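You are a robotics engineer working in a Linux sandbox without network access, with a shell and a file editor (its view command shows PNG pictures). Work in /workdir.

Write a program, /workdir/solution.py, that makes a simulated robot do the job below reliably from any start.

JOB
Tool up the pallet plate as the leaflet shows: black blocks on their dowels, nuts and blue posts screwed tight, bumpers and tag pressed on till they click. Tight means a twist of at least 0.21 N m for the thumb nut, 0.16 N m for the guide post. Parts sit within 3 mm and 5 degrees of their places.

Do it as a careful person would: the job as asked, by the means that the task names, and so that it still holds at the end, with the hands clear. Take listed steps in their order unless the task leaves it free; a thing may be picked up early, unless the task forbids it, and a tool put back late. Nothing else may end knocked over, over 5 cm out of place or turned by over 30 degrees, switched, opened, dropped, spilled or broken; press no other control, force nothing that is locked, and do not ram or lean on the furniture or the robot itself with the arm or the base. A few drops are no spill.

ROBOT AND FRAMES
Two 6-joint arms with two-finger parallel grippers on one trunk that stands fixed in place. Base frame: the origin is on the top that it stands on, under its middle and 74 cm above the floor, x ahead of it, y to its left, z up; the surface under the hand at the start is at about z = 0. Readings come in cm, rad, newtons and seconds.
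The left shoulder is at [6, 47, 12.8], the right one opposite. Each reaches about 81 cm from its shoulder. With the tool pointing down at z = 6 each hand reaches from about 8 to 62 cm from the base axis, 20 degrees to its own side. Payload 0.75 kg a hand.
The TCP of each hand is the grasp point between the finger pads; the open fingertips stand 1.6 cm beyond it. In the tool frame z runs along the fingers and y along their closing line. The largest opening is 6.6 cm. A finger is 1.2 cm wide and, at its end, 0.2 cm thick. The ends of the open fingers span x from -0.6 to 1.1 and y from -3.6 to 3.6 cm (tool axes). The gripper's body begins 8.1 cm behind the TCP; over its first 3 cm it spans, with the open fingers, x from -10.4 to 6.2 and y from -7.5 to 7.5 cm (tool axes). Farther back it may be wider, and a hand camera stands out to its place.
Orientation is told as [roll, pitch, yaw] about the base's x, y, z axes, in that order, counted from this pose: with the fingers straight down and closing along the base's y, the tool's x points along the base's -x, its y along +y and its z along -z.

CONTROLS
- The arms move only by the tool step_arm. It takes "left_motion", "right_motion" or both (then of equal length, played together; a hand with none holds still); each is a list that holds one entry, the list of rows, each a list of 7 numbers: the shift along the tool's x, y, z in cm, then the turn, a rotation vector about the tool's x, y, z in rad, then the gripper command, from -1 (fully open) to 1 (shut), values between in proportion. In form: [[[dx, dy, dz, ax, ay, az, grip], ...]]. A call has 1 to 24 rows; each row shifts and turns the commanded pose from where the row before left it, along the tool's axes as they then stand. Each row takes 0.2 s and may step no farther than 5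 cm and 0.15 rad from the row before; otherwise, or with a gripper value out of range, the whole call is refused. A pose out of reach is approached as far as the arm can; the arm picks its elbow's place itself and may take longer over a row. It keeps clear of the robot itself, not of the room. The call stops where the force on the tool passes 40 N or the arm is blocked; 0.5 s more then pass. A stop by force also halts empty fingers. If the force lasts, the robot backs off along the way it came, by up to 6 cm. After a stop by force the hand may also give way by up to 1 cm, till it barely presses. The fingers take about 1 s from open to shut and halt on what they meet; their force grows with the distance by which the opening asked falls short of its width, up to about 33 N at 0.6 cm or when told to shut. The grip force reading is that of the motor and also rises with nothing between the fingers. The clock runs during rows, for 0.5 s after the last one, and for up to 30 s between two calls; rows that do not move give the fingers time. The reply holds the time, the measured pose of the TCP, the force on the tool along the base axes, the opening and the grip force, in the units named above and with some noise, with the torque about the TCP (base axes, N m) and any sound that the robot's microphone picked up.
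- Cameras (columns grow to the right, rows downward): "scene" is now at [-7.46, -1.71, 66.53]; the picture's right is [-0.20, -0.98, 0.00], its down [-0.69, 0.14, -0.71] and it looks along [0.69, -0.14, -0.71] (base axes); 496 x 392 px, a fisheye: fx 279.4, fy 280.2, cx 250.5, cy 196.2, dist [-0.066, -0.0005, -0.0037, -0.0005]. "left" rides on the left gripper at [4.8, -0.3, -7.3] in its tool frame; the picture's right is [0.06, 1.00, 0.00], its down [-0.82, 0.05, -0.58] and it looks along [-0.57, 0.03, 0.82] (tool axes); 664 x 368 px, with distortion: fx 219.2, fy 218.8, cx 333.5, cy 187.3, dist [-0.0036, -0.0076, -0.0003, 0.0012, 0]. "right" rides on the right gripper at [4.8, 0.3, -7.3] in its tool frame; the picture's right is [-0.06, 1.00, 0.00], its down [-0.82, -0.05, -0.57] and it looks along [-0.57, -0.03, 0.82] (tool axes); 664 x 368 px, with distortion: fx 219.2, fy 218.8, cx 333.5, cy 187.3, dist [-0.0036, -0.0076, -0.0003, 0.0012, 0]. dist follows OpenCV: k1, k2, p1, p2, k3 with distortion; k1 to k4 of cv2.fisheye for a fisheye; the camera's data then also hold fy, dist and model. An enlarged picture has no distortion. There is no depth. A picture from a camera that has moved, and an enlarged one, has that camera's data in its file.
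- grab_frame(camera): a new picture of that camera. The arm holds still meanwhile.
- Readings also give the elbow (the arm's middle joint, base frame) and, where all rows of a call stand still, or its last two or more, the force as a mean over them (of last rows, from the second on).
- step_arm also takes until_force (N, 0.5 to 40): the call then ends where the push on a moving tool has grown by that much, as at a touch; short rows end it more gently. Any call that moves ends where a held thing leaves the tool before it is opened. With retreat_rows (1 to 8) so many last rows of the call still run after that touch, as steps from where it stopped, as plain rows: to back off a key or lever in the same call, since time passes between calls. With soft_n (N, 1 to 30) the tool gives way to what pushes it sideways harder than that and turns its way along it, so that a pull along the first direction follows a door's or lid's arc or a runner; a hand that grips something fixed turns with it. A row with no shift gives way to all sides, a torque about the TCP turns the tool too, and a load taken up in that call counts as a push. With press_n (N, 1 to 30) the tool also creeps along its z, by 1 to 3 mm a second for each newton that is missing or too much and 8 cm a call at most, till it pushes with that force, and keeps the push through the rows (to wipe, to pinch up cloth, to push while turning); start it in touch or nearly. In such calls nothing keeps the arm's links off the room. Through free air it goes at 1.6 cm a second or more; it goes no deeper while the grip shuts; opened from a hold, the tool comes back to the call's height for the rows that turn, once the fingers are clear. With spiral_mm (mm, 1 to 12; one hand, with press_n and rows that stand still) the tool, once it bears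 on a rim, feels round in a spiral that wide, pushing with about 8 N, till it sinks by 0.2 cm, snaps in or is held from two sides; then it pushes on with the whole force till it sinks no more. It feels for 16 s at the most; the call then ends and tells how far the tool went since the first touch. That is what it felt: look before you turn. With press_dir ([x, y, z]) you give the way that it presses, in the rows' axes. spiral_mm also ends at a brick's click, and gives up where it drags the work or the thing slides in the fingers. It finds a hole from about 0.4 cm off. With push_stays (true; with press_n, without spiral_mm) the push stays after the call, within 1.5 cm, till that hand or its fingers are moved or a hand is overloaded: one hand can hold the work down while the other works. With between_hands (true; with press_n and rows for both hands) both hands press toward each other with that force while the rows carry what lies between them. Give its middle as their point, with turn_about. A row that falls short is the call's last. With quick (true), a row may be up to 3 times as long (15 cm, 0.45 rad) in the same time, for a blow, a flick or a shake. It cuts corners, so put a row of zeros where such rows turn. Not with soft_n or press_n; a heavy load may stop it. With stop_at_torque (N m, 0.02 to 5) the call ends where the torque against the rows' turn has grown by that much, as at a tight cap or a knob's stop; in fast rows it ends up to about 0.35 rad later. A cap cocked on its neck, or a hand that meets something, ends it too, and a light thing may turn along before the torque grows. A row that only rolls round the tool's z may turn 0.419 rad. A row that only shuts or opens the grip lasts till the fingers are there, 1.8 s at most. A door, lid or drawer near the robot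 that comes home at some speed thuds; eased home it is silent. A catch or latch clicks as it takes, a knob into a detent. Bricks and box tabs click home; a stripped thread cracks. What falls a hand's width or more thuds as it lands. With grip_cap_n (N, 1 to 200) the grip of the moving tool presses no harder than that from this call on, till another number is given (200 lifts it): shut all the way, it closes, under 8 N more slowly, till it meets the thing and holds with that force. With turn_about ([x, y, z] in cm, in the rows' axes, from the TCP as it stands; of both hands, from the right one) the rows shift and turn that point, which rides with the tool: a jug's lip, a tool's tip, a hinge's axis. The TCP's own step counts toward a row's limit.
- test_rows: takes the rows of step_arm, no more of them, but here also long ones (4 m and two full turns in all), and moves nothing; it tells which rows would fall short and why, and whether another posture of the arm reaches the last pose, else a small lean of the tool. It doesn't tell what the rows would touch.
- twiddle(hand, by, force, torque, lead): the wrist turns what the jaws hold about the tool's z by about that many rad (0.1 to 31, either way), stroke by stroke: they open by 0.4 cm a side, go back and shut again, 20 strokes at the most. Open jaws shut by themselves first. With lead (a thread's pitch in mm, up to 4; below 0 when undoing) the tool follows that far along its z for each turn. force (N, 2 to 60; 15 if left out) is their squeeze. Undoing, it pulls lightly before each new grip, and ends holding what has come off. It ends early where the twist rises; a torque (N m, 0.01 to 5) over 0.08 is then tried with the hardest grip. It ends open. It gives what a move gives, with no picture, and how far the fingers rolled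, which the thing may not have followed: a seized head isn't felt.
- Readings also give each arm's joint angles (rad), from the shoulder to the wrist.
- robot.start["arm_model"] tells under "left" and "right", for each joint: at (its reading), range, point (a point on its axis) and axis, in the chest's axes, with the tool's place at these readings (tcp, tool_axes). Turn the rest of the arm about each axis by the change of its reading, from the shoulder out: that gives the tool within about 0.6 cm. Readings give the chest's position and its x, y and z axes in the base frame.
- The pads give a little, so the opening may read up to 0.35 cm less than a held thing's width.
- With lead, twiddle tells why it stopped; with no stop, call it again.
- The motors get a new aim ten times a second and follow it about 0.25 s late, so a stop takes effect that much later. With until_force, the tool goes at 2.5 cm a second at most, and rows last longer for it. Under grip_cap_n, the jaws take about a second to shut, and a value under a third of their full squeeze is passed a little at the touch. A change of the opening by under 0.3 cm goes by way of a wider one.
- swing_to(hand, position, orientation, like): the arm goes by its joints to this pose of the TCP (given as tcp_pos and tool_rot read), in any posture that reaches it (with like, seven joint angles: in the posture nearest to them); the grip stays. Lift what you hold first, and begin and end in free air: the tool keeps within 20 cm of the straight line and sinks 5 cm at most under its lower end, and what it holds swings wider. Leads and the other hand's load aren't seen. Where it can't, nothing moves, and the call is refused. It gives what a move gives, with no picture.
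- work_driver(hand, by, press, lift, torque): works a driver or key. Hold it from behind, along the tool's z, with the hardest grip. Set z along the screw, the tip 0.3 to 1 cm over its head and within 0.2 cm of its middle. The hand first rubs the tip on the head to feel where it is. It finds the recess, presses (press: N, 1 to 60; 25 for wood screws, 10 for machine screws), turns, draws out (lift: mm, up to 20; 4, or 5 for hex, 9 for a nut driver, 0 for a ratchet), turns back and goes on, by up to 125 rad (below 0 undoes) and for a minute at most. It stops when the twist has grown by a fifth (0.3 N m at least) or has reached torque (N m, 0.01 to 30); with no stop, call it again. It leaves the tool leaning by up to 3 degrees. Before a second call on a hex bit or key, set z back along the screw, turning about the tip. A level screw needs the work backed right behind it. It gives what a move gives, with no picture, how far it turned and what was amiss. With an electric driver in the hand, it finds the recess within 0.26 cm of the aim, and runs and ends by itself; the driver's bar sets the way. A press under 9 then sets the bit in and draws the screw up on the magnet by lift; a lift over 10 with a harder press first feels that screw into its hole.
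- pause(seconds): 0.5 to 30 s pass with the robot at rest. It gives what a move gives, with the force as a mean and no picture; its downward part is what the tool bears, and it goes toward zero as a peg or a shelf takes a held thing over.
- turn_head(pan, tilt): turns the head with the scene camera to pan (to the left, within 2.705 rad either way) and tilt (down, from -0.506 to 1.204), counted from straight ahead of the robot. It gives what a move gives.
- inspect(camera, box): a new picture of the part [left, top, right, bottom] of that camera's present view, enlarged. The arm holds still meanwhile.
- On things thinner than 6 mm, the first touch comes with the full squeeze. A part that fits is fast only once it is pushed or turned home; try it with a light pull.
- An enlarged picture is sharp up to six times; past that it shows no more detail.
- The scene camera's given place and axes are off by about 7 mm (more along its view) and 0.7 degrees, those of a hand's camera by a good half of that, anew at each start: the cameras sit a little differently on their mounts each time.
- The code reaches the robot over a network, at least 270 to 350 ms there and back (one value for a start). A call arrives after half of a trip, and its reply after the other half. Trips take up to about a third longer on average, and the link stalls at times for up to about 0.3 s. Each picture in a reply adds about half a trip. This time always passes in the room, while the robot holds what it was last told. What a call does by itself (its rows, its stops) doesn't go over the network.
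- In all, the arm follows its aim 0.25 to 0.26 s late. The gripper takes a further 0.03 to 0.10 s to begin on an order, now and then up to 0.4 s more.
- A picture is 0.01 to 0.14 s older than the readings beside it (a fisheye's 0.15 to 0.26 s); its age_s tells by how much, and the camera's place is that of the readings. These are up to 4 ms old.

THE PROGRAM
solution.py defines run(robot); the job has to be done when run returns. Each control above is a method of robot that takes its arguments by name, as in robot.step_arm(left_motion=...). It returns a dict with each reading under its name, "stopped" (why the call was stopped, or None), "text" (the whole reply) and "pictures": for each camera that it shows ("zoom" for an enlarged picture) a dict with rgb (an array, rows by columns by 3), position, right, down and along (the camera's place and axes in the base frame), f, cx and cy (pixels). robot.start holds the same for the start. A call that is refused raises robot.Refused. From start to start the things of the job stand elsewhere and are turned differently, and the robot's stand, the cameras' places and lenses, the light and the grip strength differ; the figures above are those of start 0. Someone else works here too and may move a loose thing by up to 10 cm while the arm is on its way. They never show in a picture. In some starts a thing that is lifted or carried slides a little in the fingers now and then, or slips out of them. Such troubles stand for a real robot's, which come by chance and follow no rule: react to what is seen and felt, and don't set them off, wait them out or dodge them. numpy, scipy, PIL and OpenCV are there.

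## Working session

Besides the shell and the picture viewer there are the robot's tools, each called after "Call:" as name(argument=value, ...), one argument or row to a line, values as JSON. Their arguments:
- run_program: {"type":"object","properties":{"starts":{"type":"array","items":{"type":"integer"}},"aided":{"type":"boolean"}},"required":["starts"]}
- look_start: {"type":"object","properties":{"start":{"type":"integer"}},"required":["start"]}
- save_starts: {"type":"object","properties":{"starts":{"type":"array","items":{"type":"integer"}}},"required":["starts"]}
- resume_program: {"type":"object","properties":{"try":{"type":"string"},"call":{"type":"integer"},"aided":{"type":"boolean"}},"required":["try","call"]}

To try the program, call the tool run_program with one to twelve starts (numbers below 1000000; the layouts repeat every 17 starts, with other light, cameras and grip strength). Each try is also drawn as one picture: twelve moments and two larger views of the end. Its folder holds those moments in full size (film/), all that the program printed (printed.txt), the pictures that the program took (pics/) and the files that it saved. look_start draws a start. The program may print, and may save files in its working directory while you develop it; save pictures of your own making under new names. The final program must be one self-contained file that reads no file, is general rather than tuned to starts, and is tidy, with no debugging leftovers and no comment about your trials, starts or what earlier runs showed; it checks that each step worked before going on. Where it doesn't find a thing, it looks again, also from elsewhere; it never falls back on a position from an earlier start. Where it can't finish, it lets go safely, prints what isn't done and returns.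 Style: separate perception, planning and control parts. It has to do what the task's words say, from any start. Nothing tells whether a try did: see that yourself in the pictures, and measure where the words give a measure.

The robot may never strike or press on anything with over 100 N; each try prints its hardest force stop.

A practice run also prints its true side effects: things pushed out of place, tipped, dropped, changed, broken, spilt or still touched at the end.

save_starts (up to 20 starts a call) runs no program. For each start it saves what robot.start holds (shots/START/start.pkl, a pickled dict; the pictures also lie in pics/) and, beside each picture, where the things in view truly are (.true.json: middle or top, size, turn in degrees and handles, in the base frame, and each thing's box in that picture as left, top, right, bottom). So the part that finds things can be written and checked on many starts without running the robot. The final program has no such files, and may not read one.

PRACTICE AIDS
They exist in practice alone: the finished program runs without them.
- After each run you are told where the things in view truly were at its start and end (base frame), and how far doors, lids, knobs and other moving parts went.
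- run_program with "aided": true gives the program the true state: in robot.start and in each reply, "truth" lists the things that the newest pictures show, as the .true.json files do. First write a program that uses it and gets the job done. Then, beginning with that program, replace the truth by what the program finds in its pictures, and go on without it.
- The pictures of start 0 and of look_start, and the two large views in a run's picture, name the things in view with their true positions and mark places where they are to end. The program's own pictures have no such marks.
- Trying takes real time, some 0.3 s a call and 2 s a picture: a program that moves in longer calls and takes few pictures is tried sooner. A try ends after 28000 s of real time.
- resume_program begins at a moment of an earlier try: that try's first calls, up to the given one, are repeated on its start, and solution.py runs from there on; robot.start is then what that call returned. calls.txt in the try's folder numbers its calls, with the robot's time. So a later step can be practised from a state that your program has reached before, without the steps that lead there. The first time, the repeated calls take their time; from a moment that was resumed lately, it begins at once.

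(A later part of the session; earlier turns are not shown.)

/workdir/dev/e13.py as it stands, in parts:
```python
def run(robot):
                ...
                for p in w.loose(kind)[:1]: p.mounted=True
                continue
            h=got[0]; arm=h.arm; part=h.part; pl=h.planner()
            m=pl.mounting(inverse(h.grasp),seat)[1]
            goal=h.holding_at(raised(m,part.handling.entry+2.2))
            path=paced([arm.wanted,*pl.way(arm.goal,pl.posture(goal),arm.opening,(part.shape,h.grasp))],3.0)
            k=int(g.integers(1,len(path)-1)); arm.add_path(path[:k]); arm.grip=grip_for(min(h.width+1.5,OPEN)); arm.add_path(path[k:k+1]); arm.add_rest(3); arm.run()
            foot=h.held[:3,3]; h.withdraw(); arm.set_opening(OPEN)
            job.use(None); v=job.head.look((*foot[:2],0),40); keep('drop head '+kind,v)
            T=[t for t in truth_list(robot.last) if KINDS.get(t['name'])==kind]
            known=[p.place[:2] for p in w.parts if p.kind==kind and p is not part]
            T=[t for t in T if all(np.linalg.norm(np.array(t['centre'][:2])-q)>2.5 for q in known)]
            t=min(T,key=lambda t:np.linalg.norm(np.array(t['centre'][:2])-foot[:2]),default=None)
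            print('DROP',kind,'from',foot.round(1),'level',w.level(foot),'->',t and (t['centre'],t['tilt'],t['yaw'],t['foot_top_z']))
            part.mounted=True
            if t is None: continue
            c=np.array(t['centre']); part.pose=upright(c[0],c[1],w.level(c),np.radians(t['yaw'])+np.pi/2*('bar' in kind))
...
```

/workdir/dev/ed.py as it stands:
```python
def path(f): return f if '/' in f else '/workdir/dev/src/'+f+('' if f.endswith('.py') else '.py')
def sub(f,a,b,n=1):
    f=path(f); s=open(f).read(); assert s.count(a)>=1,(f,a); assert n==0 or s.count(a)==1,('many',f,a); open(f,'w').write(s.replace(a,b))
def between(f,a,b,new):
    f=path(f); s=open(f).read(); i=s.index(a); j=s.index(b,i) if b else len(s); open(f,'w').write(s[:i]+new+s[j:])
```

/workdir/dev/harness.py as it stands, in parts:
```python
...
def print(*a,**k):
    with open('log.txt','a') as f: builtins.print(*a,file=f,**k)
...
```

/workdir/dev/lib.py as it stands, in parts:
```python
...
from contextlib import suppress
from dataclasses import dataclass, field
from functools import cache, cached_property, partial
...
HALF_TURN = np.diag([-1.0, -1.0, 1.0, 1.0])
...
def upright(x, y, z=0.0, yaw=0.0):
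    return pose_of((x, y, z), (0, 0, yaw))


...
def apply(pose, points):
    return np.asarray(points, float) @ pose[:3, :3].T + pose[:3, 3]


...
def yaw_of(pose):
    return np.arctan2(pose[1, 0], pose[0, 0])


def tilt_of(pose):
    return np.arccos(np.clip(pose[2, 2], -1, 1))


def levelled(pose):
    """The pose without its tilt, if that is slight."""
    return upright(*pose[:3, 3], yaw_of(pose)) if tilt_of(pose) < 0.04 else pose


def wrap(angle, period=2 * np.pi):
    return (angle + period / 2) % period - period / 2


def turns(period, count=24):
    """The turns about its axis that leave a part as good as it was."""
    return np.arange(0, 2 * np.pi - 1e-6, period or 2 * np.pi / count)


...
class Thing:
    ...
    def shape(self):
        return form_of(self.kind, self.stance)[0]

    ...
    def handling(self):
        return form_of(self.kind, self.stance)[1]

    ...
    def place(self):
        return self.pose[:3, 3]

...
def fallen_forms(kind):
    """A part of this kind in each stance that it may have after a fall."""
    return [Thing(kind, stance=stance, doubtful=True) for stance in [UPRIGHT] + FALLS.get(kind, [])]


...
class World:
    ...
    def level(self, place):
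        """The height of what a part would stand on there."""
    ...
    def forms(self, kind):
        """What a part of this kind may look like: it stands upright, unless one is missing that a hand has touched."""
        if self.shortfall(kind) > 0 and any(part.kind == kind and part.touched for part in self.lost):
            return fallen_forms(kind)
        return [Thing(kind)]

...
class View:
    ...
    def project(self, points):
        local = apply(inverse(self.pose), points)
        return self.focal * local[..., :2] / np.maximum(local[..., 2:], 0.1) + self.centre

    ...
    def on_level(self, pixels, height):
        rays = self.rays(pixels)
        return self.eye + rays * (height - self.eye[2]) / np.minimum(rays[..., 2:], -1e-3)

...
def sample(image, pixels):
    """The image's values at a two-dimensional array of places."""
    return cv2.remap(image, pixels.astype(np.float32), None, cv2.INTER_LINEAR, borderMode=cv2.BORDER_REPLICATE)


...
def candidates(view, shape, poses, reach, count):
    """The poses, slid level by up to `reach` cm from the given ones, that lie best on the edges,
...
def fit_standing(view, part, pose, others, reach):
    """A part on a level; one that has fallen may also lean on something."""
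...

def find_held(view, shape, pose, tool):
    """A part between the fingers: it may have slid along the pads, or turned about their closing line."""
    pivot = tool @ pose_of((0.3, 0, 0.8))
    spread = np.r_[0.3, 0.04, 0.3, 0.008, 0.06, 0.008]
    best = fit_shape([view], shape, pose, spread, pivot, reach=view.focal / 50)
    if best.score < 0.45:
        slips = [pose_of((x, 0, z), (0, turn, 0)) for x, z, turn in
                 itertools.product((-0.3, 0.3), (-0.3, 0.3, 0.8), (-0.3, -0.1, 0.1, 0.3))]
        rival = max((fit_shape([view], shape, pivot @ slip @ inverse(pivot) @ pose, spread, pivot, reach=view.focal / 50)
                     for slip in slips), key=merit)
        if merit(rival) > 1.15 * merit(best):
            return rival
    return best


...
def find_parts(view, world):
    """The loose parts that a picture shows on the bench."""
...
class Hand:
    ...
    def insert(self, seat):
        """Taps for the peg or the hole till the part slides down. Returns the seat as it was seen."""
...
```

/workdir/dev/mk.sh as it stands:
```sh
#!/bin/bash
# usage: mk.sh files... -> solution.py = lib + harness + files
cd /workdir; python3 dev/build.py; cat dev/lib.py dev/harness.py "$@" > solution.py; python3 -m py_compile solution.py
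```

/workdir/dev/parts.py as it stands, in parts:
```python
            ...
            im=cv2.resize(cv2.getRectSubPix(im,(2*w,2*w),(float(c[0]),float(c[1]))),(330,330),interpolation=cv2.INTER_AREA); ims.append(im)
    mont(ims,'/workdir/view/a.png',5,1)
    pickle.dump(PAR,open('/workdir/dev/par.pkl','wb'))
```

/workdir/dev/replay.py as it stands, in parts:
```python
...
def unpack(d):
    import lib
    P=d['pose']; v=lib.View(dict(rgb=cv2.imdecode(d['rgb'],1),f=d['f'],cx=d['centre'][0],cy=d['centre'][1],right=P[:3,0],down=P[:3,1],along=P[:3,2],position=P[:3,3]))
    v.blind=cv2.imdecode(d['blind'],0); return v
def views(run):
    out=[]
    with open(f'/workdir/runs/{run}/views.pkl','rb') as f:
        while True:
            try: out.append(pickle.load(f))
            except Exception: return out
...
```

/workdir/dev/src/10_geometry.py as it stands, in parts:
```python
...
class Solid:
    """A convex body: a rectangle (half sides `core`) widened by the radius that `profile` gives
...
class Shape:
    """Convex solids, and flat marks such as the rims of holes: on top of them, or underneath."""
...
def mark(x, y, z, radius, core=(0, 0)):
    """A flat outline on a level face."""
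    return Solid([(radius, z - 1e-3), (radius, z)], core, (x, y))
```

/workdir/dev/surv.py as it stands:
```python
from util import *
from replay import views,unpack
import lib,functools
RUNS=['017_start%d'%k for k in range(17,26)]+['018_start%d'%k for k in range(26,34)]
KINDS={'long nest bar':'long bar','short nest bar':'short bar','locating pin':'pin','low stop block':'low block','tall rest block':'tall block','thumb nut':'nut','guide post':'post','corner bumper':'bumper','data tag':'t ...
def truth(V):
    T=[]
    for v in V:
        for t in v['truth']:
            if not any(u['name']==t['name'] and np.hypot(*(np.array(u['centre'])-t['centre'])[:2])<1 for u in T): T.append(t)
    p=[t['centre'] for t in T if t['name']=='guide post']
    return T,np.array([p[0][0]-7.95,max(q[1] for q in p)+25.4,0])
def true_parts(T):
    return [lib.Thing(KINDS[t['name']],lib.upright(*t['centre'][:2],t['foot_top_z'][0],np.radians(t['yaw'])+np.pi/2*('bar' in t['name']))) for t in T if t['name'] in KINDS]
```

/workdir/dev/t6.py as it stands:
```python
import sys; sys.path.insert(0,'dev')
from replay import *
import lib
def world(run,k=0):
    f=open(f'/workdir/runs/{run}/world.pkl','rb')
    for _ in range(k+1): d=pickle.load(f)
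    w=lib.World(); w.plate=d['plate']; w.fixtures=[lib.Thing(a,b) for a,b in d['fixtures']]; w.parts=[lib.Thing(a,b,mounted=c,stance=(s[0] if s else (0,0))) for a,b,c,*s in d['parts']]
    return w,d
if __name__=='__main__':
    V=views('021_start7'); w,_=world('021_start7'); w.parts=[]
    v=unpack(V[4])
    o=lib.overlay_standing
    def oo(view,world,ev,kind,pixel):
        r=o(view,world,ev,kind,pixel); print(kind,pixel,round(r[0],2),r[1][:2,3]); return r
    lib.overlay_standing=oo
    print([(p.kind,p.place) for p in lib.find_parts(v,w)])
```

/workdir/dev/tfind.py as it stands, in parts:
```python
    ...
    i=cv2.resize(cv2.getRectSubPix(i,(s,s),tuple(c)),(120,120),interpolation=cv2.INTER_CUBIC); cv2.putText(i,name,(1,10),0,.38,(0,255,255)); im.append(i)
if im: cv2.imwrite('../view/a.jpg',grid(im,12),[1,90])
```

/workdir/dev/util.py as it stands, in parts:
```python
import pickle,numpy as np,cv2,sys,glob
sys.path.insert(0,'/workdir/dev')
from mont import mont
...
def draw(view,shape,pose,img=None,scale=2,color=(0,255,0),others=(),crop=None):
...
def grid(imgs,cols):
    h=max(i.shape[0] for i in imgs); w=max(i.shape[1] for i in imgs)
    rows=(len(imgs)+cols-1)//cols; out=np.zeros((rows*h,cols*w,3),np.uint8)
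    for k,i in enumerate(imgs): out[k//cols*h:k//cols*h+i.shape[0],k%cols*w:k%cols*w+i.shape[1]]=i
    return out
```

```bash
cd /workdir; mkdir -p /tmp/old && cp dev/{tfind,surv,util,replay,mont}.py /tmp/old/ && cat dev/src_023/*.py > /tmp/old/lib.py && sed -i "s#sys.path.insert(0,'/workdir/dev')##" /tmp/old/util.py && sed -i "s#'../view/a.jpg'#'/tmp/old/a.jpg'#" /tmp/old/tfind.py && (cd /tmp/old; nohup python3 tfind.py > out.txt 2>&1 &) 
python3 - <<'E'
import sys; sys.path.insert(0,'dev')
from ed import *
sub('40_find','''def find_held(''','''def guess_stances(view, world, part):
    """The ways in which a part may have fallen about where it is believed to be, each as a part of its own."""
    guesses = [replace(part), replace(part, pose=part.pose @ HALF_TURN)]
    for form in fallen_forms(part.kind):
        poses = [upright(*part.place[:2], world.level(part.place), yaw)
                 for yaw in (turns(0, 36) if form.handling.period else [0])]
        guesses += [replace(form, pose=pose) for _, pose in candidates(view, form.shape, poses, 2.0, 6)]
    return guesses


def weigh_stances(view, guesses, others):
    """Fits each guess to a view. Returns how much of each outline lies on edges against how much does
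    not, and each one's score."""
    fits = [fit_standing(view, guess, guess.pose, others, view.focal / 60) for guess in guesses]
    for guess, fit in zip(guesses, fits):
        guess.pose = levelled(fit.pose)
    return np.array([((fit.score - 0.3) * fit.count, fit.score) for fit in fits])


def find_held(''')
sub('00_head','dataclass, field','dataclass, field, replace')
E
dev/mk.sh; cat > dev/tfall.py <<'E'
from replay import *
import lib,ast,time
from surv import KINDS
from t6 import world
lib.print=lambda *a,**k:None
def events():
    for s in (4,5,6,7,9,11,15,16):
        V=views(f'022_start{s}'); D=[l for l in open(f'/workdir/runs/022_start{s}/log.txt') if l.startswith('DROP')]; E=[]
        for v in V:
            if v['name'].startswith('drop head'): E.append(dict(s=s,i=len(E),kind=v['name'][10:],t=ast.literal_eval(D[len(E)].split('->')[1].strip()),head=[v],close=[],wide=[],near=[]))
            elif v['name'].startswith('drop'): E[-1][v['name'].split()[1]].append(v)
        for e in E:
            if e['t']: yield e
def stance_of(e):
    tilt,(lo,hi)=e['t'][1],e['t'][3]
    if tilt<45: return (0,0)
    if tilt>135: return (0,2)
    if 'block' in e['kind']: return (1,1) if hi-lo<(3.7 if 'low' in e['kind'] else 5) else (0,1)
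    return (0,1)
def bare(e):
    w,_=world(f"022_start{e['s']}",0); w.parts=[]; return w
if __name__=='__main__':
    g=np.random.default_rng(0); ims=[]
    for e in events():
        if not e['near'] or (sys.argv[1:] and e['kind'] not in sys.argv[1:]): continue
        w=bare(e); c=np.array(e['t'][0]); V=[unpack(v) for v in e['near']]; t0=time.process_time()
        part=lib.Thing(e['kind'],lib.upright(*(c[:2]+g.normal(0,0.3,2)),w.level(c)),doubtful=True)
        G=lib.guess_stances(V[0],w,part); W=sum(lib.weigh_stances(v,G,[]) for v in V); o=np.argsort(-W[:,0]); b=G[o[0]]
        def differs(q): return q.stance!=b.stance or (b.handling.period and abs(lib.wrap(lib.yaw_of(q.pose)-lib.yaw_of(b.pose),b.handling.period))>0.3)
        r=next((k for k in o if differs(G[k])),o[-1])
        print(e['s'],e['i'],e['kind'],'true',e['t'][1],stance_of(e),'OK' if stance_of(e)==b.stance else 'WRONG %s'%(b.stance,),'sup %.0f score %.2f'%(W[o[0],0],W[o[0],1]/3),'tilt %.0f'%np.degrees(lib.tilt_of(b.pose)),'off',(lib.apply(b.pose,b.shape.middle)-c).round(1),'rival',G[r].stance,'%.0f'%W[r,0],'%.1fs'%(time.process_time()-t0))
        f=lib.fit_standing(V[0],b,b.pose,[],V[0].focal/60)
        im=draw(V[0],b.shape,f.pose,scale=1); p=V[0].project(lib.apply(f.pose,b.shape.hull)); sz=int(np.ptp(p,axis=0).max()*1.3)
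        im=cv2.resize(cv2.getRectSubPix(im,(sz,sz),tuple((p.min(0)+p.max(0))/2)),(160,160)); cv2.putText(im,'%d.%d'%(e['s'],e['i']),(2,12),0,.45,(0,255,255)); ims.append(im)
    cv2.imwrite('/workdir/view/a.png',grid(ims,10))
E
cd dev; python3 tfall.py
```

```text
4 0 low block true 90 (0, 1) OK sup 383 score 0.91 tilt 0 off [-0.5  0.5 -0.2] rival (0, 0) 172 4.6s
4 2 tall block true 90 (1, 1) OK sup 291 score 0.78 tilt 0 off [-0.5  0.4 -0.1] rival (1, 1) 248 3.5s
4 3 post true 90 (0, 1) OK sup 155 score 0.75 tilt 0 off [-0.4  0.6 -0.1] rival (0, 1) 144 1.1s
4 5 pin true 90 (0, 1) OK sup 152 score 0.59 tilt 0 off [-1.   0.6 -0.2] rival (0, 1) 62 2.3s
4 6 pin true 90 (0, 1) OK sup 78 score 0.45 tilt 3 off [-1.   1.  -0.3] rival (0, 1) 18 2.4s
4 8 bumper true 90 (0, 1) WRONG (0, 0) sup 245 score 0.80 tilt 0 off [ 1.4  1.2 -0.1] rival (0, 1) 159 2.8s
4 11 long bar true 6 (0, 0) OK sup 338 score 0.83 tilt 5 off [-1.3  0.7 -0.1] rival (0, 0) 295 1.0s
5 0 low block true 90 (1, 1) OK sup 304 score 0.82 tilt 0 off [ 0.8 -0.9 -0.2] rival (0, 0) 29 4.8s
5 1 low block true 90 (0, 1) OK sup 423 score 0.88 tilt 0 off [ 0.8 -0.6 -0.1] rival (0, 0) 36 4.8s
5 2 tall block true 90 (0, 1) OK sup 326 score 0.80 tilt 0 off [ 0.8 -0.8  0. ] rival (0, 1) 286 4.0s
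5 3 post true 90 (0, 1) OK sup 175 score 0.79 tilt 6 off [ 0.7 -0.7 -0.3] rival (0, 1) 160 1.4s
5 4 post true 76 (0, 1) OK sup 162 score 0.75 tilt 11 off [ 0.9 -0.9 -0.4] rival (0, 1) 150 1.2s
5 5 pin true 90 (0, 1) OK sup 141 score 0.59 tilt 0 off [ 0.8 -0.5 -0.1] rival (0, 1) 89 2.2s
5 6 pin true 90 (0, 1) OK sup 162 score 0.61 tilt 0 off [ 0.8 -0.5 -0.2] rival (0, 1) 139 2.1s
5 8 short bar true 10 (0, 0) OK sup 374 score 0.87 tilt 9 off [ 0.9 -0.5 -0. ] rival (0, 0) 320 1.4s
5 9 bumper true 90 (0, 1) OK sup 165 score 0.64 tilt 0 off [ 0.4 -0.9 -0.3] rival (0, 1) 69 3.2s
5 10 long bar true 7 (0, 0) OK sup 356 score 0.88 tilt 8 off [ 0.8 -0.7  0.1] rival (0, 0) 302 1.4s
5 11 nut true 180 (0, 2) OK sup 118 score 0.52 tilt 0 off [ 0.4 -0.3 -0.4] rival (0, 0) 60 2.3s
5 12 nut true 180 (0, 2) OK sup 143 score 0.57 tilt 0 off [ 0.7 -0.4 -0.3] rival (0, 0) 86 3.0s
5 13 bumper true 90 (0, 1) OK sup 212 score 0.69 tilt 0 off [ 0.8 -0.7  0.1] rival (0, 1) 123 2.4s
6 1 low block true 90 (0, 1) OK sup 341 score 0.79 tilt 0 off [ 0.1  0.1 -0.2] rival (0, 0) 112 3.4s
6 5 pin true 90 (0, 1) OK sup 169 score 0.60 tilt 0 off [-0.   0.2 -0.1] rival (0, 1) 147 2.2s
6 6 pin true 90 (0, 1) OK sup 131 score 0.58 tilt 0 off [ 0.   0.2 -0.1] rival (0, 1) 104 1.8s
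6 11 bumper true 90 (0, 1) OK sup 201 score 0.70 tilt 0 off [ 0.1  0.  -0.1] rival (0, 1) 113 2.0s
6 12 bumper true 180 (0, 2) OK sup 250 score 0.93 tilt 0 off [-0.   0.1 -0. ] rival (0, 0) 171 2.0s
6 13 bumper true 89 (0, 1) OK sup 178 score 0.68 tilt 0 off [ 0.1  0.2 -0. ] rival (0, 1) 87 1.9s
7 1 low block true 70 (1, 1) OK sup 264 score 0.70 tilt 20 off [-1.2  0.3 -0.1] rival (0, 1) 60 3.8s
7 2 tall block true 90 (0, 1) OK sup 295 score 0.76 tilt 0 off [-1.4  0.4 -0. ] rival (0, 1) 187 3.1s
7 3 post true 90 (0, 1) OK sup 156 score 0.77 tilt 0 off [-1.1  0.1 -0.1] rival (0, 1) 140 1.0s
7 4 post true 90 (0, 1) OK sup 170 score 0.86 tilt 3 off [-1.2  0.4 -0.3] rival (0, 1) 157 0.9s
7 6 pin true 90 (0, 1) OK sup 160 score 0.62 tilt 0 off [-1.1  0.3 -0.2] rival (0, 1) 139 1.8s
7 13 bumper true 89 (0, 1) OK sup 173 score 0.63 tilt 0 off [-1.1 -0.1 -0.2] rival (0, 1) 122 2.6s
9 0 low block true 90 (0, 1) OK sup 408 score 0.86 tilt 0 off [-0.6 -0.5 -0. ] rival (0, 0) 72 3.3s
9 1 low block true 90 (1, 1) OK sup 383 score 0.86 tilt 0 off [-0.6  0.1 -0.2] rival (0, 1) 61 3.8s
9 4 post true 90 (0, 1) OK sup 159 score 0.74 tilt 0 off [-0.5 -0.4 -0.1] rival (0, 1) 145 1.0s
9 6 pin true 90 (0, 1) OK sup 145 score 0.57 tilt 0 off [-0.1 -0.3 -0.2] rival (0, 1) 96 1.7s
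9 7 tag true 180 (0, 2) OK sup 183 score 0.89 tilt 0 off [ 0.2  0.  -0.1] rival (0, 0) 114 1.9s
9 10 long bar true 7 (0, 0) OK sup 356 score 0.88 tilt 7 off [ 0.2 -0.4 -0. ] rival (0, 0) 278 1.0s
9 12 bumper true 88 (0, 1) OK sup 182 score 0.67 tilt 3 off [-0.6 -0.2 -0.2] rival (0, 1) 90 2.2s
9 13 bumper true 90 (0, 1) OK sup 207 score 0.69 tilt 0 off [-0.1  0.2 -0. ] rival (0, 1) 95 2.6s
11 0 low block true 90 (1, 1) OK sup 373 score 0.82 tilt 5 off [ 0.7  0.6 -0.1] rival (0, 0) 81 4.9s
11 2 tall block true 90 (0, 1) OK sup 255 score 0.69 tilt 0 off [ 0.7  0.6 -0.2] rival (0, 1) 105 4.2s
11 4 post true 90 (0, 1) OK sup 153 score 0.78 tilt 0 off [ 0.6  0.5 -0.2] rival (0, 1) 129 0.9s
11 5 pin true 90 (0, 1) OK sup 69 score 0.44 tilt 0 off [ 0.   0.6 -0.1] rival (0, 1) 30 1.7s
11 7 short bar true 90 (0, 1) WRONG (0, 0) sup -35 score 0.26 tilt 10 off [ 0.7  1.  -0.7] rival (0, 0) -56 1.2s
11 8 bumper true 89 (0, 1) OK sup 175 score 0.66 tilt 0 off [ 0.2  0.6 -0.3] rival (0, 1) 112 2.5s
11 9 bumper true 180 (0, 2) OK sup 188 score 0.77 tilt 0 off [ 0.2  0.4 -0.1] rival (0, 0) 115 1.9s
11 12 tag true 180 (0, 2) OK sup 169 score 0.83 tilt 0 off [ 0.2  0.5 -0.1] rival (0, 0) 91 1.7s
11 13 nut true 90 (0, 1) OK sup 86 score 0.48 tilt 3 off [ 0.   0.7 -0.2] rival (0, 1) 26 2.6s
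11 14 bumper true 89 (0, 1) OK sup 171 score 0.66 tilt 0 off [ 0.7  0.4 -0.2] rival (0, 1) 90 2.1s
15 2 tall block true 90 (1, 1) OK sup 324 score 0.75 tilt 0 off [-0.6 -0.4 -0.1] rival (1, 1) 190 3.1s
15 4 post true 90 (0, 1) OK sup 161 score 0.78 tilt 0 off [-0.9 -0.6 -0.2] rival (0, 1) 152 1.0s
15 6 pin true 90 (0, 1) OK sup 99 score 0.50 tilt 0 off [-0.8 -0.8 -0.1] rival (0, 1) 52 2.0s
15 10 tag true 180 (0, 2) OK sup 172 score 0.85 tilt 0 off [-0.7 -0.5 -0. ] rival (0, 0) 101 1.7s
15 12 bumper true 89 (0, 1) OK sup 197 score 0.69 tilt 0 off [-1.5 -0.5 -0.4] rival (0, 1) 86 2.2s
15 14 nut true 180 (0, 2) OK sup 100 score 0.50 tilt 0 off [-0.6 -0.5 -0.1] rival (0, 0) 99 2.1s
16 2 tall block true 90 (0, 1) OK sup 273 score 0.73 tilt 0 off [-0.9 -0.1 -0.1] rival (0, 1) 191 3.4s
16 5 pin true 90 (0, 1) OK sup 145 score 0.60 tilt 0 off [-1.1 -0.1 -0. ] rival (0, 1) 118 2.0s
16 6 pin true 90 (0, 1) OK sup 138 score 0.58 tilt 0 off [-1.2 -0.1 -0.1] rival (0, 1) 108 2.0s
16 7 bumper true 90 (0, 1) OK sup 184 score 0.68 tilt 0 off [-0.9 -0.2 -0.4] rival (0, 1) 99 1.8s
16 9 short bar true 121 (0, 1) WRONG (0, 0) sup 111 score 0.46 tilt 4 off [-1.4 -0.2 -1.3] rival (0, 0) 79 0.9s
16 13 tag true 139 (0, 2) OK sup 41 score 0.43 tilt 8 off [-1.2 -0.1 -0.2] rival (0, 0) 29 1.7s
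```

View /workdir/view/a.png

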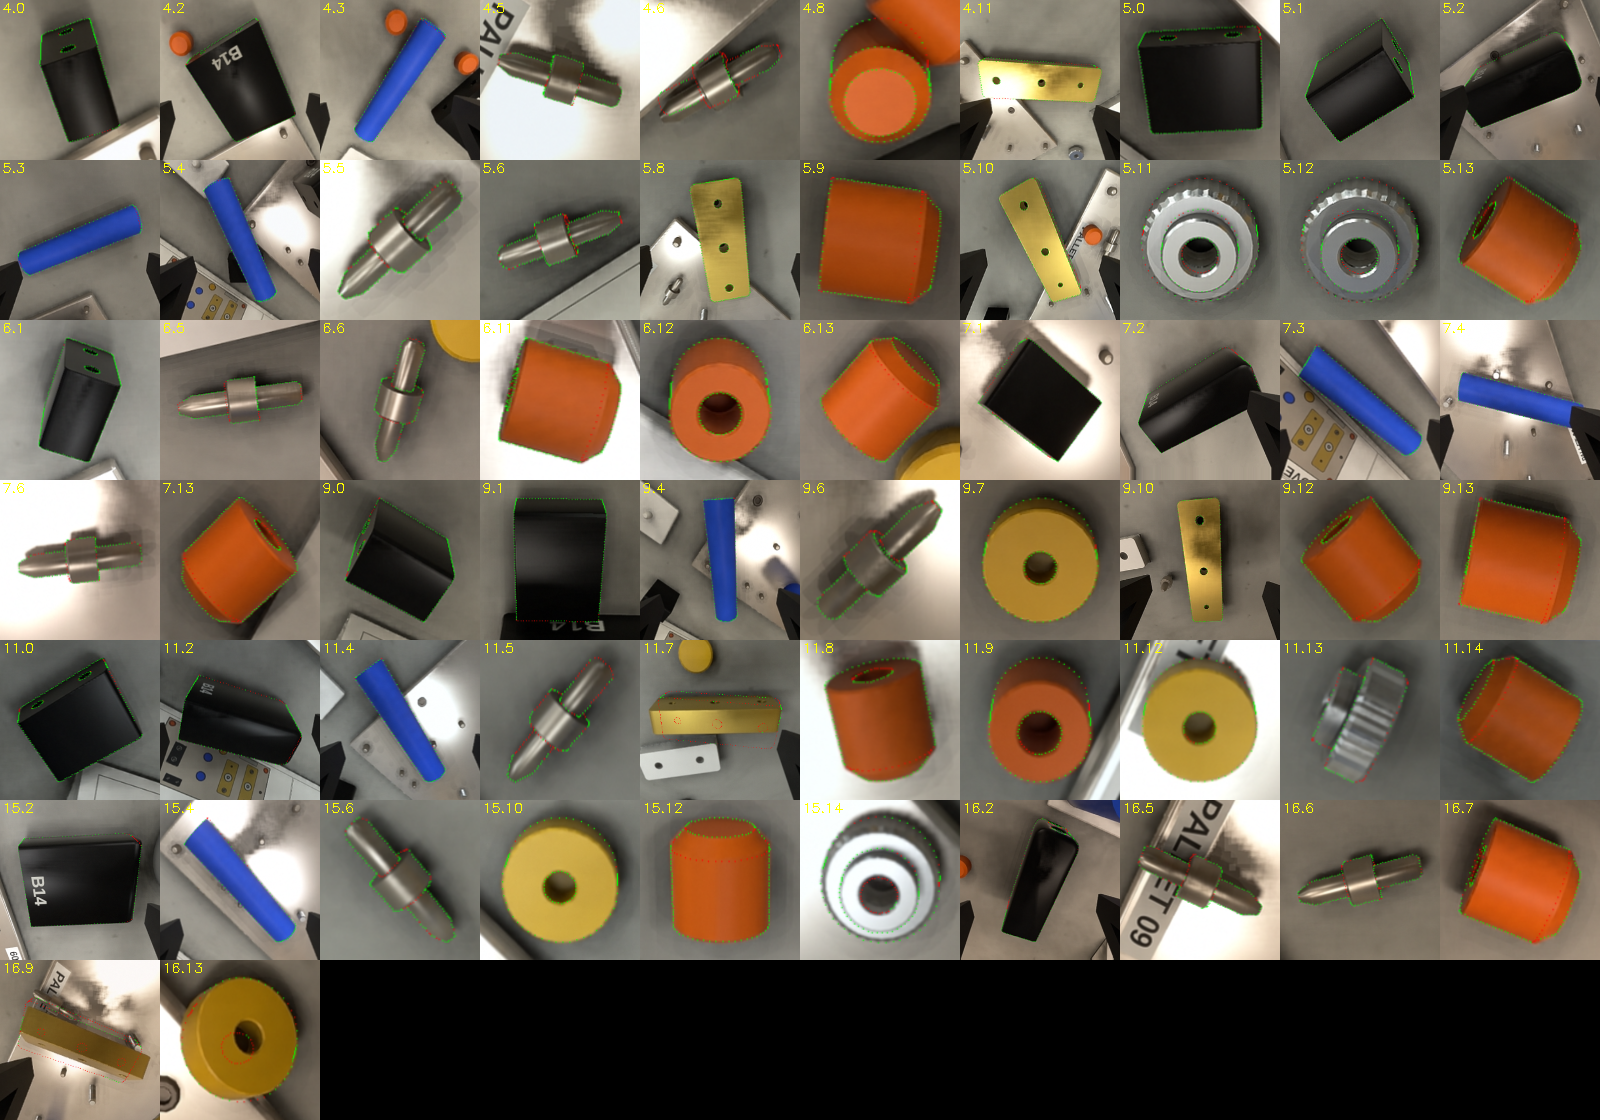

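```bash
cat /tmp/old/out.txt | cut -c1-200
```

```text
(no output)
```

```bash
cd /workdir/dev; cat > t13.py <<'E'
from tfall import *
ims=[]
for e in events():
    if e['kind']=='nut' and e['near']:
        w=bare(e); c=np.array(e['t'][0]); V=[unpack(v) for v in e['near']]
        part=lib.Thing(e['kind'],lib.upright(*c[:2],w.level(c)),doubtful=True)
        G=[g for g in lib.guess_stances(V[0],w,part) if g.stance==stance_of(e)]; W=sum(lib.weigh_stances(v,G,[]) for v in V); b=G[np.argmax(W[:,0])]
        for v in V:
            f=lib.fit_standing(v,b,b.pose,[],v.focal/60); p=v.project(lib.apply(f.pose,b.shape.hull)); sz=int(np.ptp(p,axis=0).max()*1.2)
            im=draw(v,b.shape,f.pose,scale=3); ims.append(cv2.resize(cv2.getRectSubPix(im,(3*sz,3*sz),tuple(1.5*(p.min(0)+p.max(0)))),(260,260)))
cv2.imwrite('/workdir/view/a.png',grid(ims,6))
E
python3 t13.py; cat /tmp/old/out.txt | cut -c1-200
```

```text
17 leaf 0.68 [13.6  1.1 -1.3] 15s M8:nut M11:tall block M13:post M13:post UNSEEN [('tall block', array([ 14., -18.])), ('nut', array([12., 23.]))]
18 leaf 0.69 [18.7  2.  -0.6] 12s M8:nut UNSEEN [('long bar', array([20., 25.])), ('low block', array([ 13., -18.])), ('bumper', array([  8., -25.])), ('bumper', array([ 47., -36.]))]
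19 leaf 0.70 [18.5  9.5  0.8] 12s  UNSEEN [('tall block', array([ 14., -24.]))]
20 leaf 0.68 [18.7 -6.8 -0.5] 11s M12:post UNSEEN [('long bar', array([23., 35.])), ('tall block', array([ 15., -15.]))]
21 leaf 0.70 [17.5 -9.7 -1.6] 9s F9:pin M11:low block UNSEEN [('long bar', array([22., 35.]))]
22 leaf 0.63 [17.  -5.9 -0.9] 9s F8:short bar UNSEEN [('short bar', array([16., 35.]))]
23 leaf 0.67 [20.7 -1.8 -1.5] 10s M0:nut M6:long bar M13:tall block UNSEEN [('short bar', array([11., 30.])), ('nut', array([39., 54.]))]
24 leaf 0.69 [17.9  7.  -1.5] 11s M0:short bar M7:long bar M9:nut UNSEEN [('short bar', array([27., 33.])), ('bumper', array([ 45., -42.]))]
25 leaf 0.68 [21.  -8.3 -0.8] 11s M11:nut M12:low block UNSEEN [('low block', array([ 41., -33.]))]
26 leaf 0.67 [20.3  0.4 -0.8] 9s  UNSEEN [('short bar', array([ 8., 30.])), ('tall block', array([ 12., -19.]))]
27 leaf 0.66 [19.3 -0.9 -1.9] 9s M13:post UNSEEN [('low block', array([  6., -21.]))]
28 leaf 0.66 [21.3 -6.6 -1.6] 10s M9:nut UNSEEN [('long bar', array([ 5., 31.])), ('bumper', array([ 43., -30.]))]
29 leaf 0.69 [18.2  1.1 -0.4] 11s M0:short bar UNSEEN [('short bar', array([24., 35.]))]
30 leaf 0.66 [17.9 -6.  -0.8] 10s M5:low block M8:long bar UNSEEN [('low block', array([ 6., 10.])), ('bumper', array([  4., -27.]))]
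31 leaf 0.70 [16.5  8.6 -0.9] 9s M8:pin UNSEEN [('tall block', array([ 10., -15.])), ('bumper', array([  4., -22.]))]
32 leaf 0.69 [19.7  3.6 -1.7] 9s M3:post M9:nut UNSEEN [('short bar', array([11., 27.])), ('bumper', array([  8., -23.]))]
33 leaf 0.69 [20.5 -0.3  0.4] 9s  UNSEEN [('short bar', array([16., 31.]))]
{'ok tile': 364, 'ok round': 283, 'miss round': 17, 'false round': 2, 'miss tile': 6}
```

View /workdir/view/a.png

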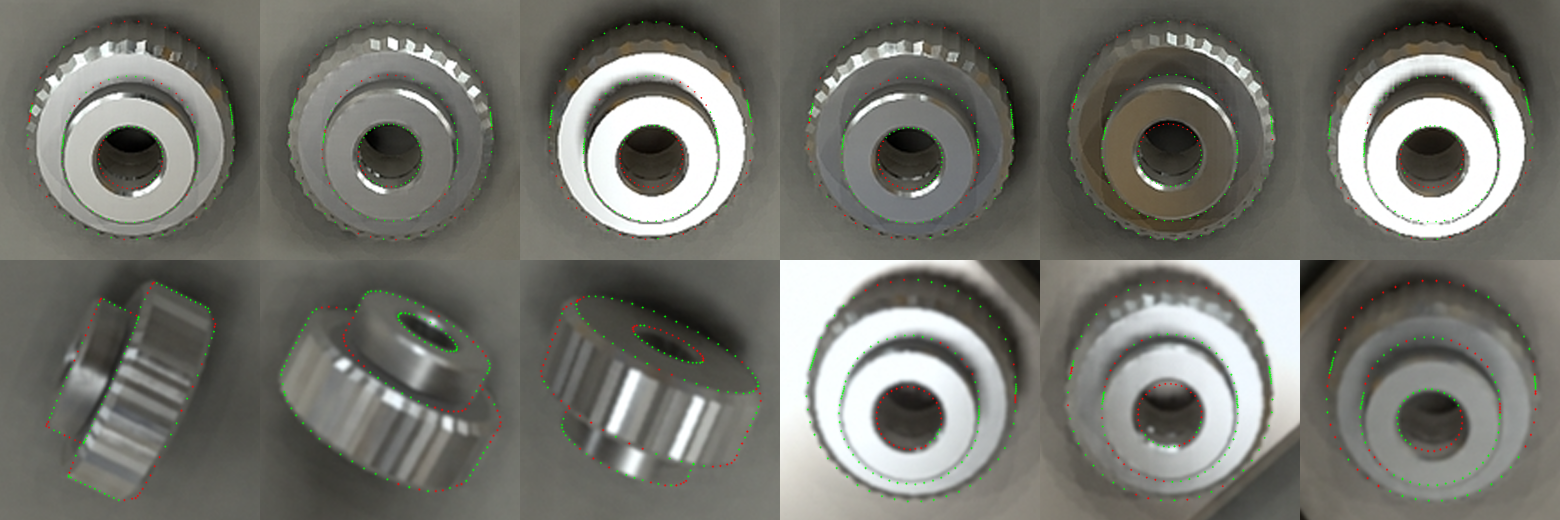

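```bash
cd /workdir; python3 - <<'E'
import sys; sys.path.insert(0,'dev')
from ed import *
between('20_shapes','    "nut": Shape(','    "pin": Shape(','''    "nut": Shape([Solid([(1.26, 0.52), (1.38, 0.66), (1.38, 1.34), (1.26, 1.5)], creases=[0, 3]),
                  Solid([(0.84, 0), (0.9, 0.07), (0.9, 0.52)], creases=[0])],
                 [mark(0, 0, 1.5, 0.49)], [mark(0, 0, 0, 0.49)]),
''')
E
dev/mk.sh; cd dev; python3 tfall.py nut; cat > tfall2.py <<'E'
from tfall import *
from surv import true_parts
import collections
S=collections.defaultdict(lambda:[0,0,0]); ims=[]
def crop(v,q,name,col=(0,255,0)):
    h=v.project(lib.apply(q.pose,q.shape.hull)); c=h.mean(0); s=int(np.ptp(h,axis=0).max()*1.8)+20
    i=np.ascontiguousarray(v.rgb[:,:,::-1])
    if name[0]=='F': cv2.polylines(i,[cv2.convexHull(h.astype(np.int32))],True,col)
    i=cv2.resize(cv2.getRectSubPix(i,(s,s),tuple(c)),(130,130),interpolation=cv2.INTER_CUBIC); cv2.putText(i,name,(1,10),0,.38,(0,255,255)); return i
for e in events():
    if sys.argv[1:] and e['kind'] not in sys.argv[1:]: continue
    w=bare(e); c=np.array(e['t'][0]); w.lost=[lib.Thing(e['kind'],lib.upright(*c[:2]),touched=True)]; t0=time.process_time(); line=''
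    for name in ('head','close','wide'):
        for d in e[name][:2]:
            v=unpack(d); F=[q for q in lib.find_parts(v,w) if q.kind==e['kind']]
            T=[np.array(t['centre']) for t in d['truth'] if KINDS.get(t['name'])==e['kind']]+[np.array(t['centre']) for t in e['head'][0]['truth'] if KINDS.get(t['name'])==e['kind']]
            hit=[q for q in F if np.linalg.norm(q.place[:2]-c[:2])<2.5]
            false=[q for q in F if all(np.linalg.norm(q.place[:2]-t[:2])>2.5 for t in T+[c])]
            s=S[e['kind'],name]; s[0]+=bool(hit); s[1]+=1; s[2]+=len(false)
            line+=' %s:%s%s'%(name,hit[0].stance if hit else '------','F'*len(false))
            ims+=[crop(v,q,'F%d.%d %s %s'%(e['s'],e['i'],name,q.stance)) for q in false]
            if not hit: ims.append(crop(v,lib.Thing(e['kind'],lib.upright(*c[:2],w.level(c))),'M%d.%d %s'%(e['s'],e['i'],name)))
    if '---' in line or 'F' in line: print(e['s'],e['i'],e['kind'],e['t'][1],'lvl',w.level(c),line,'%.0fs'%(time.process_time()-t0))
for k in sorted(S): print(k,S[k])
if ims: cv2.imwrite('/workdir/view/%s.jpg'%(sys.argv[1][0] if sys.argv[1:] else 'a'),grid(ims[:96],12))
E
(time python3 tfall2.py pin nut > /tmp/a.txt) 2>&1 | grep real & python3 tfall2.py tag bumper "low block" "tall block" post "long bar" "short bar" > /tmp/b.txt; wait; cat /tmp/a.txt /tmp/b.txt
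```

```text
5 11 nut true 180 (0, 2) OK sup 304 score 0.67 tilt 0 off [ 0.4 -0.3 -0.3] rival (0, 0) 51 2.6s
5 12 nut true 180 (0, 2) OK sup 271 score 0.63 tilt 0 off [ 0.7 -0.4 -0.2] rival (0, 0) 82 2.5s
11 13 nut true 90 (0, 1) OK sup 100 score 0.47 tilt 0 off [0.1 0.8 0.1] rival (0, 1) 4 2.4s
15 14 nut true 180 (0, 2) OK sup 256 score 0.63 tilt 0 off [-0.7 -0.5  0. ] rival (0, 0) 110 2.1s
real	2m5.394s
4 5 pin 90 lvl 1.2  head:(0, 1) close:------ wide:------ wide:(0, 1) 7s
4 6 pin 90 lvl 0.0  head:(0, 1) close:------ wide:------ wide:------ 4s
4 14 nut 0 lvl 1.2  head:(0, 0)F 2s
5 5 pin 90 lvl 1.2  head:------ close:------ wide:(0, 1) wide:------ 7s
5 6 pin 90 lvl 0.0  head:------ close:(0, 1) wide:------ wide:(0, 1) 4s
5 11 nut 180 lvl 0.0  head:(0, 2) close:(0, 2) wide:(0, 2)F wide:(0, 2) 6s
5 12 nut 180 lvl 0.0  head:(0, 2) close:(0, 2) wide:(0, 2)FF wide:(0, 2) 6s
6 5 pin 90 lvl 0.0  head:------ close:------ wide:(0, 1) wide:------ 6s
6 6 pin 90 lvl 0.0  head:------F close:------ wide:(0, 1) wide:------ 7s
6 9 nut 0 lvl 1.2  head:(0, 0)F 3s
7 6 pin 90 lvl 1.2  head:------FF close:------ wide:(0, 1)F wide:(0, 1) 8s
7 9 nut 0 lvl 1.2  head:(0, 0)FFFF 3s
9 6 pin 90 lvl 1.2  head:------ close:------ wide:------F wide:(0, 1)F 6s
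9 14 nut 0 lvl 1.2  head:(0, 0)F 3s
11 5 pin 90 lvl 0.0  head:(0, 1) close:(0, 1) wide:------ wide:------ 6s
11 13 nut 90 lvl 0.0  head:(0, 1) close:(0, 1) wide:------FFFFFF wide:(0, 1)F 5s
15 5 pin 0 lvl 1.2  head:(0, 0)F 3s
15 6 pin 90 lvl 0.0  head:(0, 1)FFFFF close:(0, 1) wide:------ wide:------ 6s
15 14 nut 180 lvl 1.2  head:(0, 2)FF close:(0, 2) wide:(0, 2)FF wide:(0, 2)F 8s
15 15 nut 0 lvl 1.2  head:(0, 0)F 2s
16 5 pin 90 lvl 1.2  head:------ close:(0, 1) wide:(0, 1) wide:(0, 1) 6s
16 6 pin 90 lvl 0.0  head:------ close:(0, 1) wide:------F wide:(0, 1) 6s
16 8 nut 0 lvl 0.0  head:(0, 0)F 2s
('nut', 'close') [4, 4, 0]
('nut', 'head') [11, 11, 11]
('nut', 'wide') [7, 8, 13]
('pin', 'close') [5, 12, 0]
('pin', 'head') [8, 16, 9]
('pin', 'wide') [11, 24, 4]
4 1 low block 0 lvl 0.0  head:------ 1s
4 11 long bar 6 lvl 0.0  head:(0, 0) close:(0, 0) wide:------ wide:(0, 0) 2s
5 2 tall block 90 lvl 1.2  head:(0, 1) close:(0, 1) wide:------ wide:(0, 1) 4s
5 3 post 90 lvl 0.0  head:(0, 1) close:(0, 1) wide:------ wide:------ 5s
5 4 post 76 lvl 1.2  head:------F close:------F wide:(0, 1) wide:------ 7s
5 8 short bar 10 lvl 0.0  head:(0, 0) close:(0, 0) wide:(0, 0) wide:------ 3s
5 10 long bar 7 lvl 0.0  head:(0, 0) close:(0, 0) wide:(0, 0) wide:------ 4s
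7 2 tall block 90 lvl 0.0  head:(0, 1) close:(0, 1) wide:------ wide:(0, 1) 4s
7 3 post 90 lvl 0.0  head:(0, 1) close:(0, 1) wide:------ wide:(0, 1) 2s
7 4 post 90 lvl 1.2  head:(0, 1) close:(0, 1) wide:------ wide:(0, 1) 2s
7 13 bumper 89 lvl 0.0  head:------ close:------ wide:(0, 1) wide:(0, 1) 2s
9 1 low block 90 lvl 0.0  head:(1, 1)F close:(1, 1) wide:(1, 1) wide:(1, 1) 5s
9 10 long bar 7 lvl 0.0  head:(0, 0) close:(0, 0) wide:(0, 0) wide:------ 2s
11 2 tall block 90 lvl 0.0  head:(0, 1) close:(0, 1) wide:------ wide:(0, 1) 5s
11 4 post 90 lvl 1.2  head:(0, 1) close:(0, 1) wide:(0, 1) wide:------ 3s
11 7 short bar 90 lvl 0.0  head:------ close:------ wide:------ wide:------ 3s
15 11 bumper 0 lvl 0.0  head:------ 1s
16 2 tall block 90 lvl 0.0  head:------ close:------ wide:(0, 1) wide:------ 9s
16 9 short bar 121 lvl 1.2  head:(0, 0)F close:------ wide:------ wide:(0, 0) 5s
16 13 tag 139 lvl 0.0  head:(0, 1) close:(0, 1) wide:(0, 0) wide:------ 4s
('bumper', 'close') [13, 14, 0]
('bumper', 'head') [27, 29, 0]
('bumper', 'wide') [28, 28, 0]
('long bar', 'close') [3, 3, 0]
('long bar', 'head') [7, 7, 0]
('long bar', 'wide') [3, 6, 0]
('low block', 'close') [8, 8, 0]
('low block', 'head') [15, 16, 1]
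('low block', 'wide') [16, 16, 0]
('post', 'close') [7, 8, 1]
('post', 'head') [15, 16, 1]
('post', 'wide') [10, 16, 0]
('short bar', 'close') [1, 3, 0]
('short bar', 'head') [6, 7, 1]
('short bar', 'wide') [2, 6, 0]
('tag', 'close') [4, 4, 0]
('tag', 'head') [8, 8, 0]
('tag', 'wide') [7, 8, 0]
('tall block', 'close') [5, 6, 0]
('tall block', 'head') [7, 8, 0]
('tall block', 'wide') [8, 12, 0]
```

View /workdir/view/p.jpg

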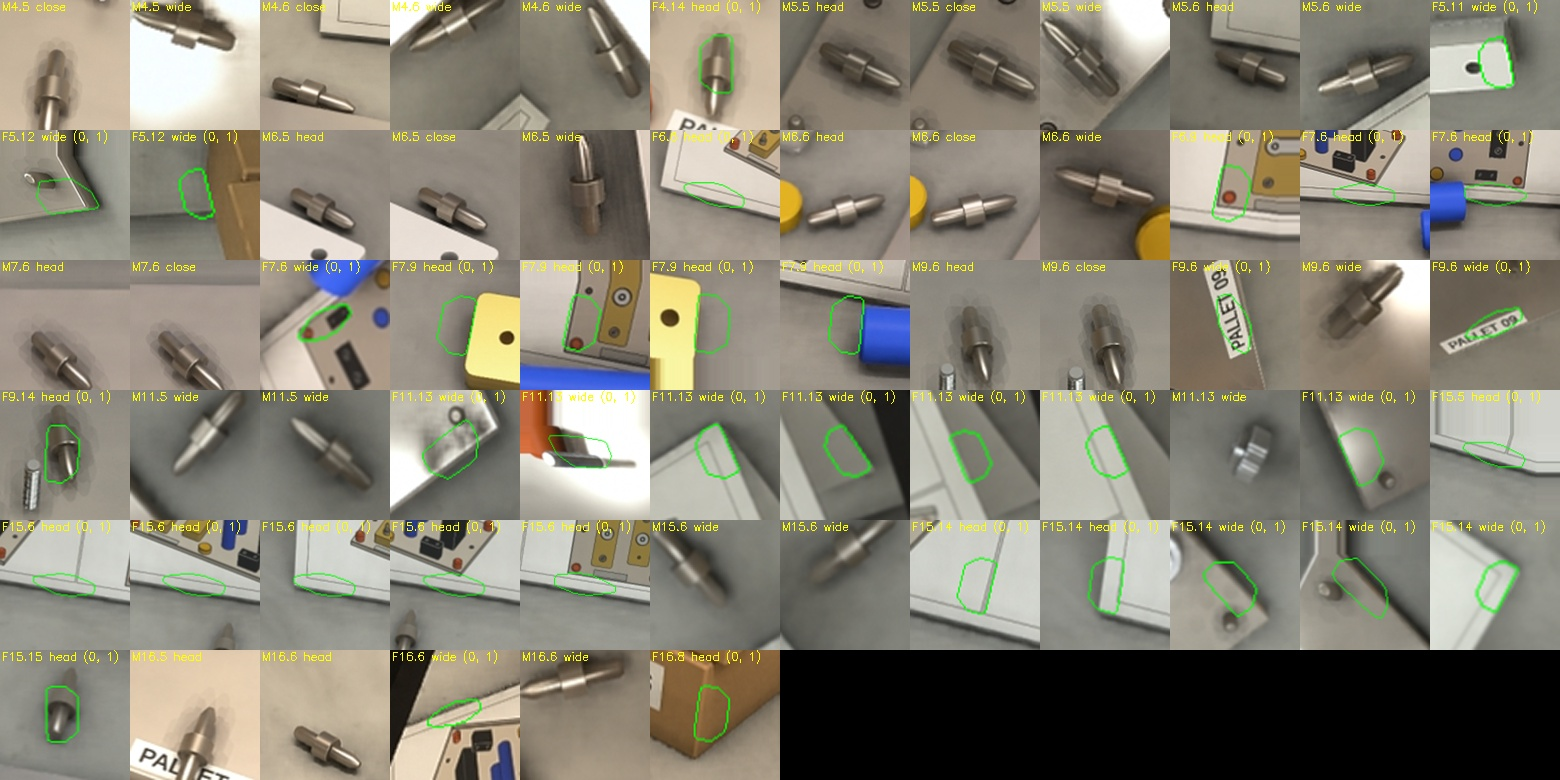

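```bash
cd /workdir/dev; cat > t14.py <<'E'
from tfall import *
oc=lib.candidates; of=lib.fit_standing; oi=lib.identify
for e in events():
    if e['kind'] not in ('pin',) or e['t'][1]<45: continue
    w=bare(e); c=np.array(e['t'][0]); w.lost=[lib.Thing(e['kind'],lib.upright(*c[:2]),touched=True)]
    for name in ('head','wide'):
        for d in e[name][:2]:
            v=unpack(d); rec=[]; n=[0]
            def ident(view,world,forms,ev,pixel,found):
                if forms[0].kind not in lib.STEEL: return []
                n[0]+=1
                near=np.linalg.norm(view.on_level(pixel,c[2])[:2]-c[:2])<3
                if near:
                    form=forms[-1]; pose=lib.upright(*view.on_level(pixel,c[2])[:2],w.level(c))
                    out=[]
                    for N,R in ((24,1.8),(48,2.5)):
                        s,p=oc(view,form.shape,[pose@lib.upright(0,0,0,t) for t in lib.turns(0,N)],R,1)[0]
                        inside=view.project(lib.apply(p,0.7*form.shape.hull+0.3*form.shape.middle))
                        f=of(view,form,p,[],0.4*view.focal/np.linalg.norm(p[:3,3]-view.eye)+2)
                        out.append('%.2f/%.2f/%.2f'%(s,np.mean(lib.sample(ev,inside[None])<-0.5),f.score))
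                    rec.append('#%d '%n[0]+' '.join(out))
                return []
            lib.identify=ident; lib.find_parts(v,w)
            print(e['s'],e['i'],name,n[0],rec)
E
python3 t14.py
```

```text
4 5 head 16 ['#3 0.36/0.00/0.52 0.36/0.00/0.52']
4 5 wide 20 ['#7 0.21/0.00/0.18 0.32/0.00/0.46']
4 5 wide 18 ['#1 0.41/0.00/0.61 0.41/0.00/0.61']
4 6 head 6 ['#5 0.29/0.00/0.50 0.35/0.00/0.54']
4 6 wide 13 ['#5 0.34/0.00/0.43 0.34/0.00/0.43']
4 6 wide 17 ['#4 0.35/0.00/0.42 0.35/0.00/0.42']
5 5 head 11 ['#2 0.29/0.00/0.42 0.29/0.00/0.42', '#9 0.21/0.00/0.27 0.21/0.00/0.27']
5 5 wide 20 ['#1 0.34/0.00/0.54 0.38/0.00/0.74', '#13 0.37/0.00/0.73 0.46/0.00/0.73']
5 5 wide 17 ['#1 0.27/0.00/0.26 0.29/0.00/0.37']
5 6 head 3 ['#2 0.36/0.00/0.42 0.36/0.00/0.42']
5 6 wide 11 ['#5 0.30/0.00/0.41 0.30/0.00/0.41']
5 6 wide 14 ['#5 0.36/0.00/0.57 0.36/0.00/0.57']
6 5 head 9 ['#3 0.39/0.03/0.43 0.49/0.00/0.68']
6 5 wide 20 ['#3 0.31/0.00/0.67 0.37/0.00/0.63']
6 5 wide 14 ['#3 0.25/0.00/0.38 0.32/0.00/0.55']
6 6 head 16 ['#3 0.37/0.00/0.43 0.37/0.00/0.43']
6 6 wide 20 ['#8 0.35/0.00/0.59 0.35/0.00/0.59']
6 6 wide 19 ['#3 0.27/0.00/0.42 0.27/0.00/0.42']
7 6 head 20 ['#2 0.32/0.00/0.41 0.34/0.00/0.40']
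7 6 wide 20 ['#4 0.44/0.00/0.54 0.44/0.00/0.54', '#10 0.29/0.00/0.50 0.43/0.00/0.57']
7 6 wide 20 ['#5 0.26/0.00/0.68 0.37/0.00/0.65', '#17 0.46/0.00/0.64 0.50/0.00/0.65']
9 6 head 18 ['#3 0.25/0.00/0.43 0.27/0.00/0.44']
9 6 wide 20 []
9 6 wide 20 ['#9 0.33/0.00/0.50 0.33/0.00/0.50']
11 5 head 13 ['#2 0.38/0.00/0.52 0.38/0.00/0.52']
11 5 wide 20 ['#6 0.27/0.00/0.29 0.28/0.00/0.28']
11 5 wide 20 ['#3 0.25/0.00/0.29 0.25/0.00/0.34']
15 6 head 18 ['#5 0.35/0.00/0.53 0.35/0.00/0.53']
15 6 wide 10 ['#6 0.42/0.00/0.40 0.42/0.00/0.40']
15 6 wide 16 ['#6 0.25/0.00/0.30 0.25/0.00/0.30']
16 5 head 10 ['#1 0.31/0.00/0.37 0.35/0.00/0.56']
16 5 wide 20 ['#1 0.36/0.00/0.53 0.36/0.00/0.53']
16 5 wide 20 ['#2 0.36/0.00/0.66 0.42/0.00/0.63']
16 6 head 14 ['#7 0.41/0.00/0.65 0.41/0.00/0.65']
16 6 wide 20 ['#10 0.31/0.00/0.40 0.31/0.00/0.40']
16 6 wide 20 ['#5 0.34/0.00/0.65 0.34/0.00/0.65']
```

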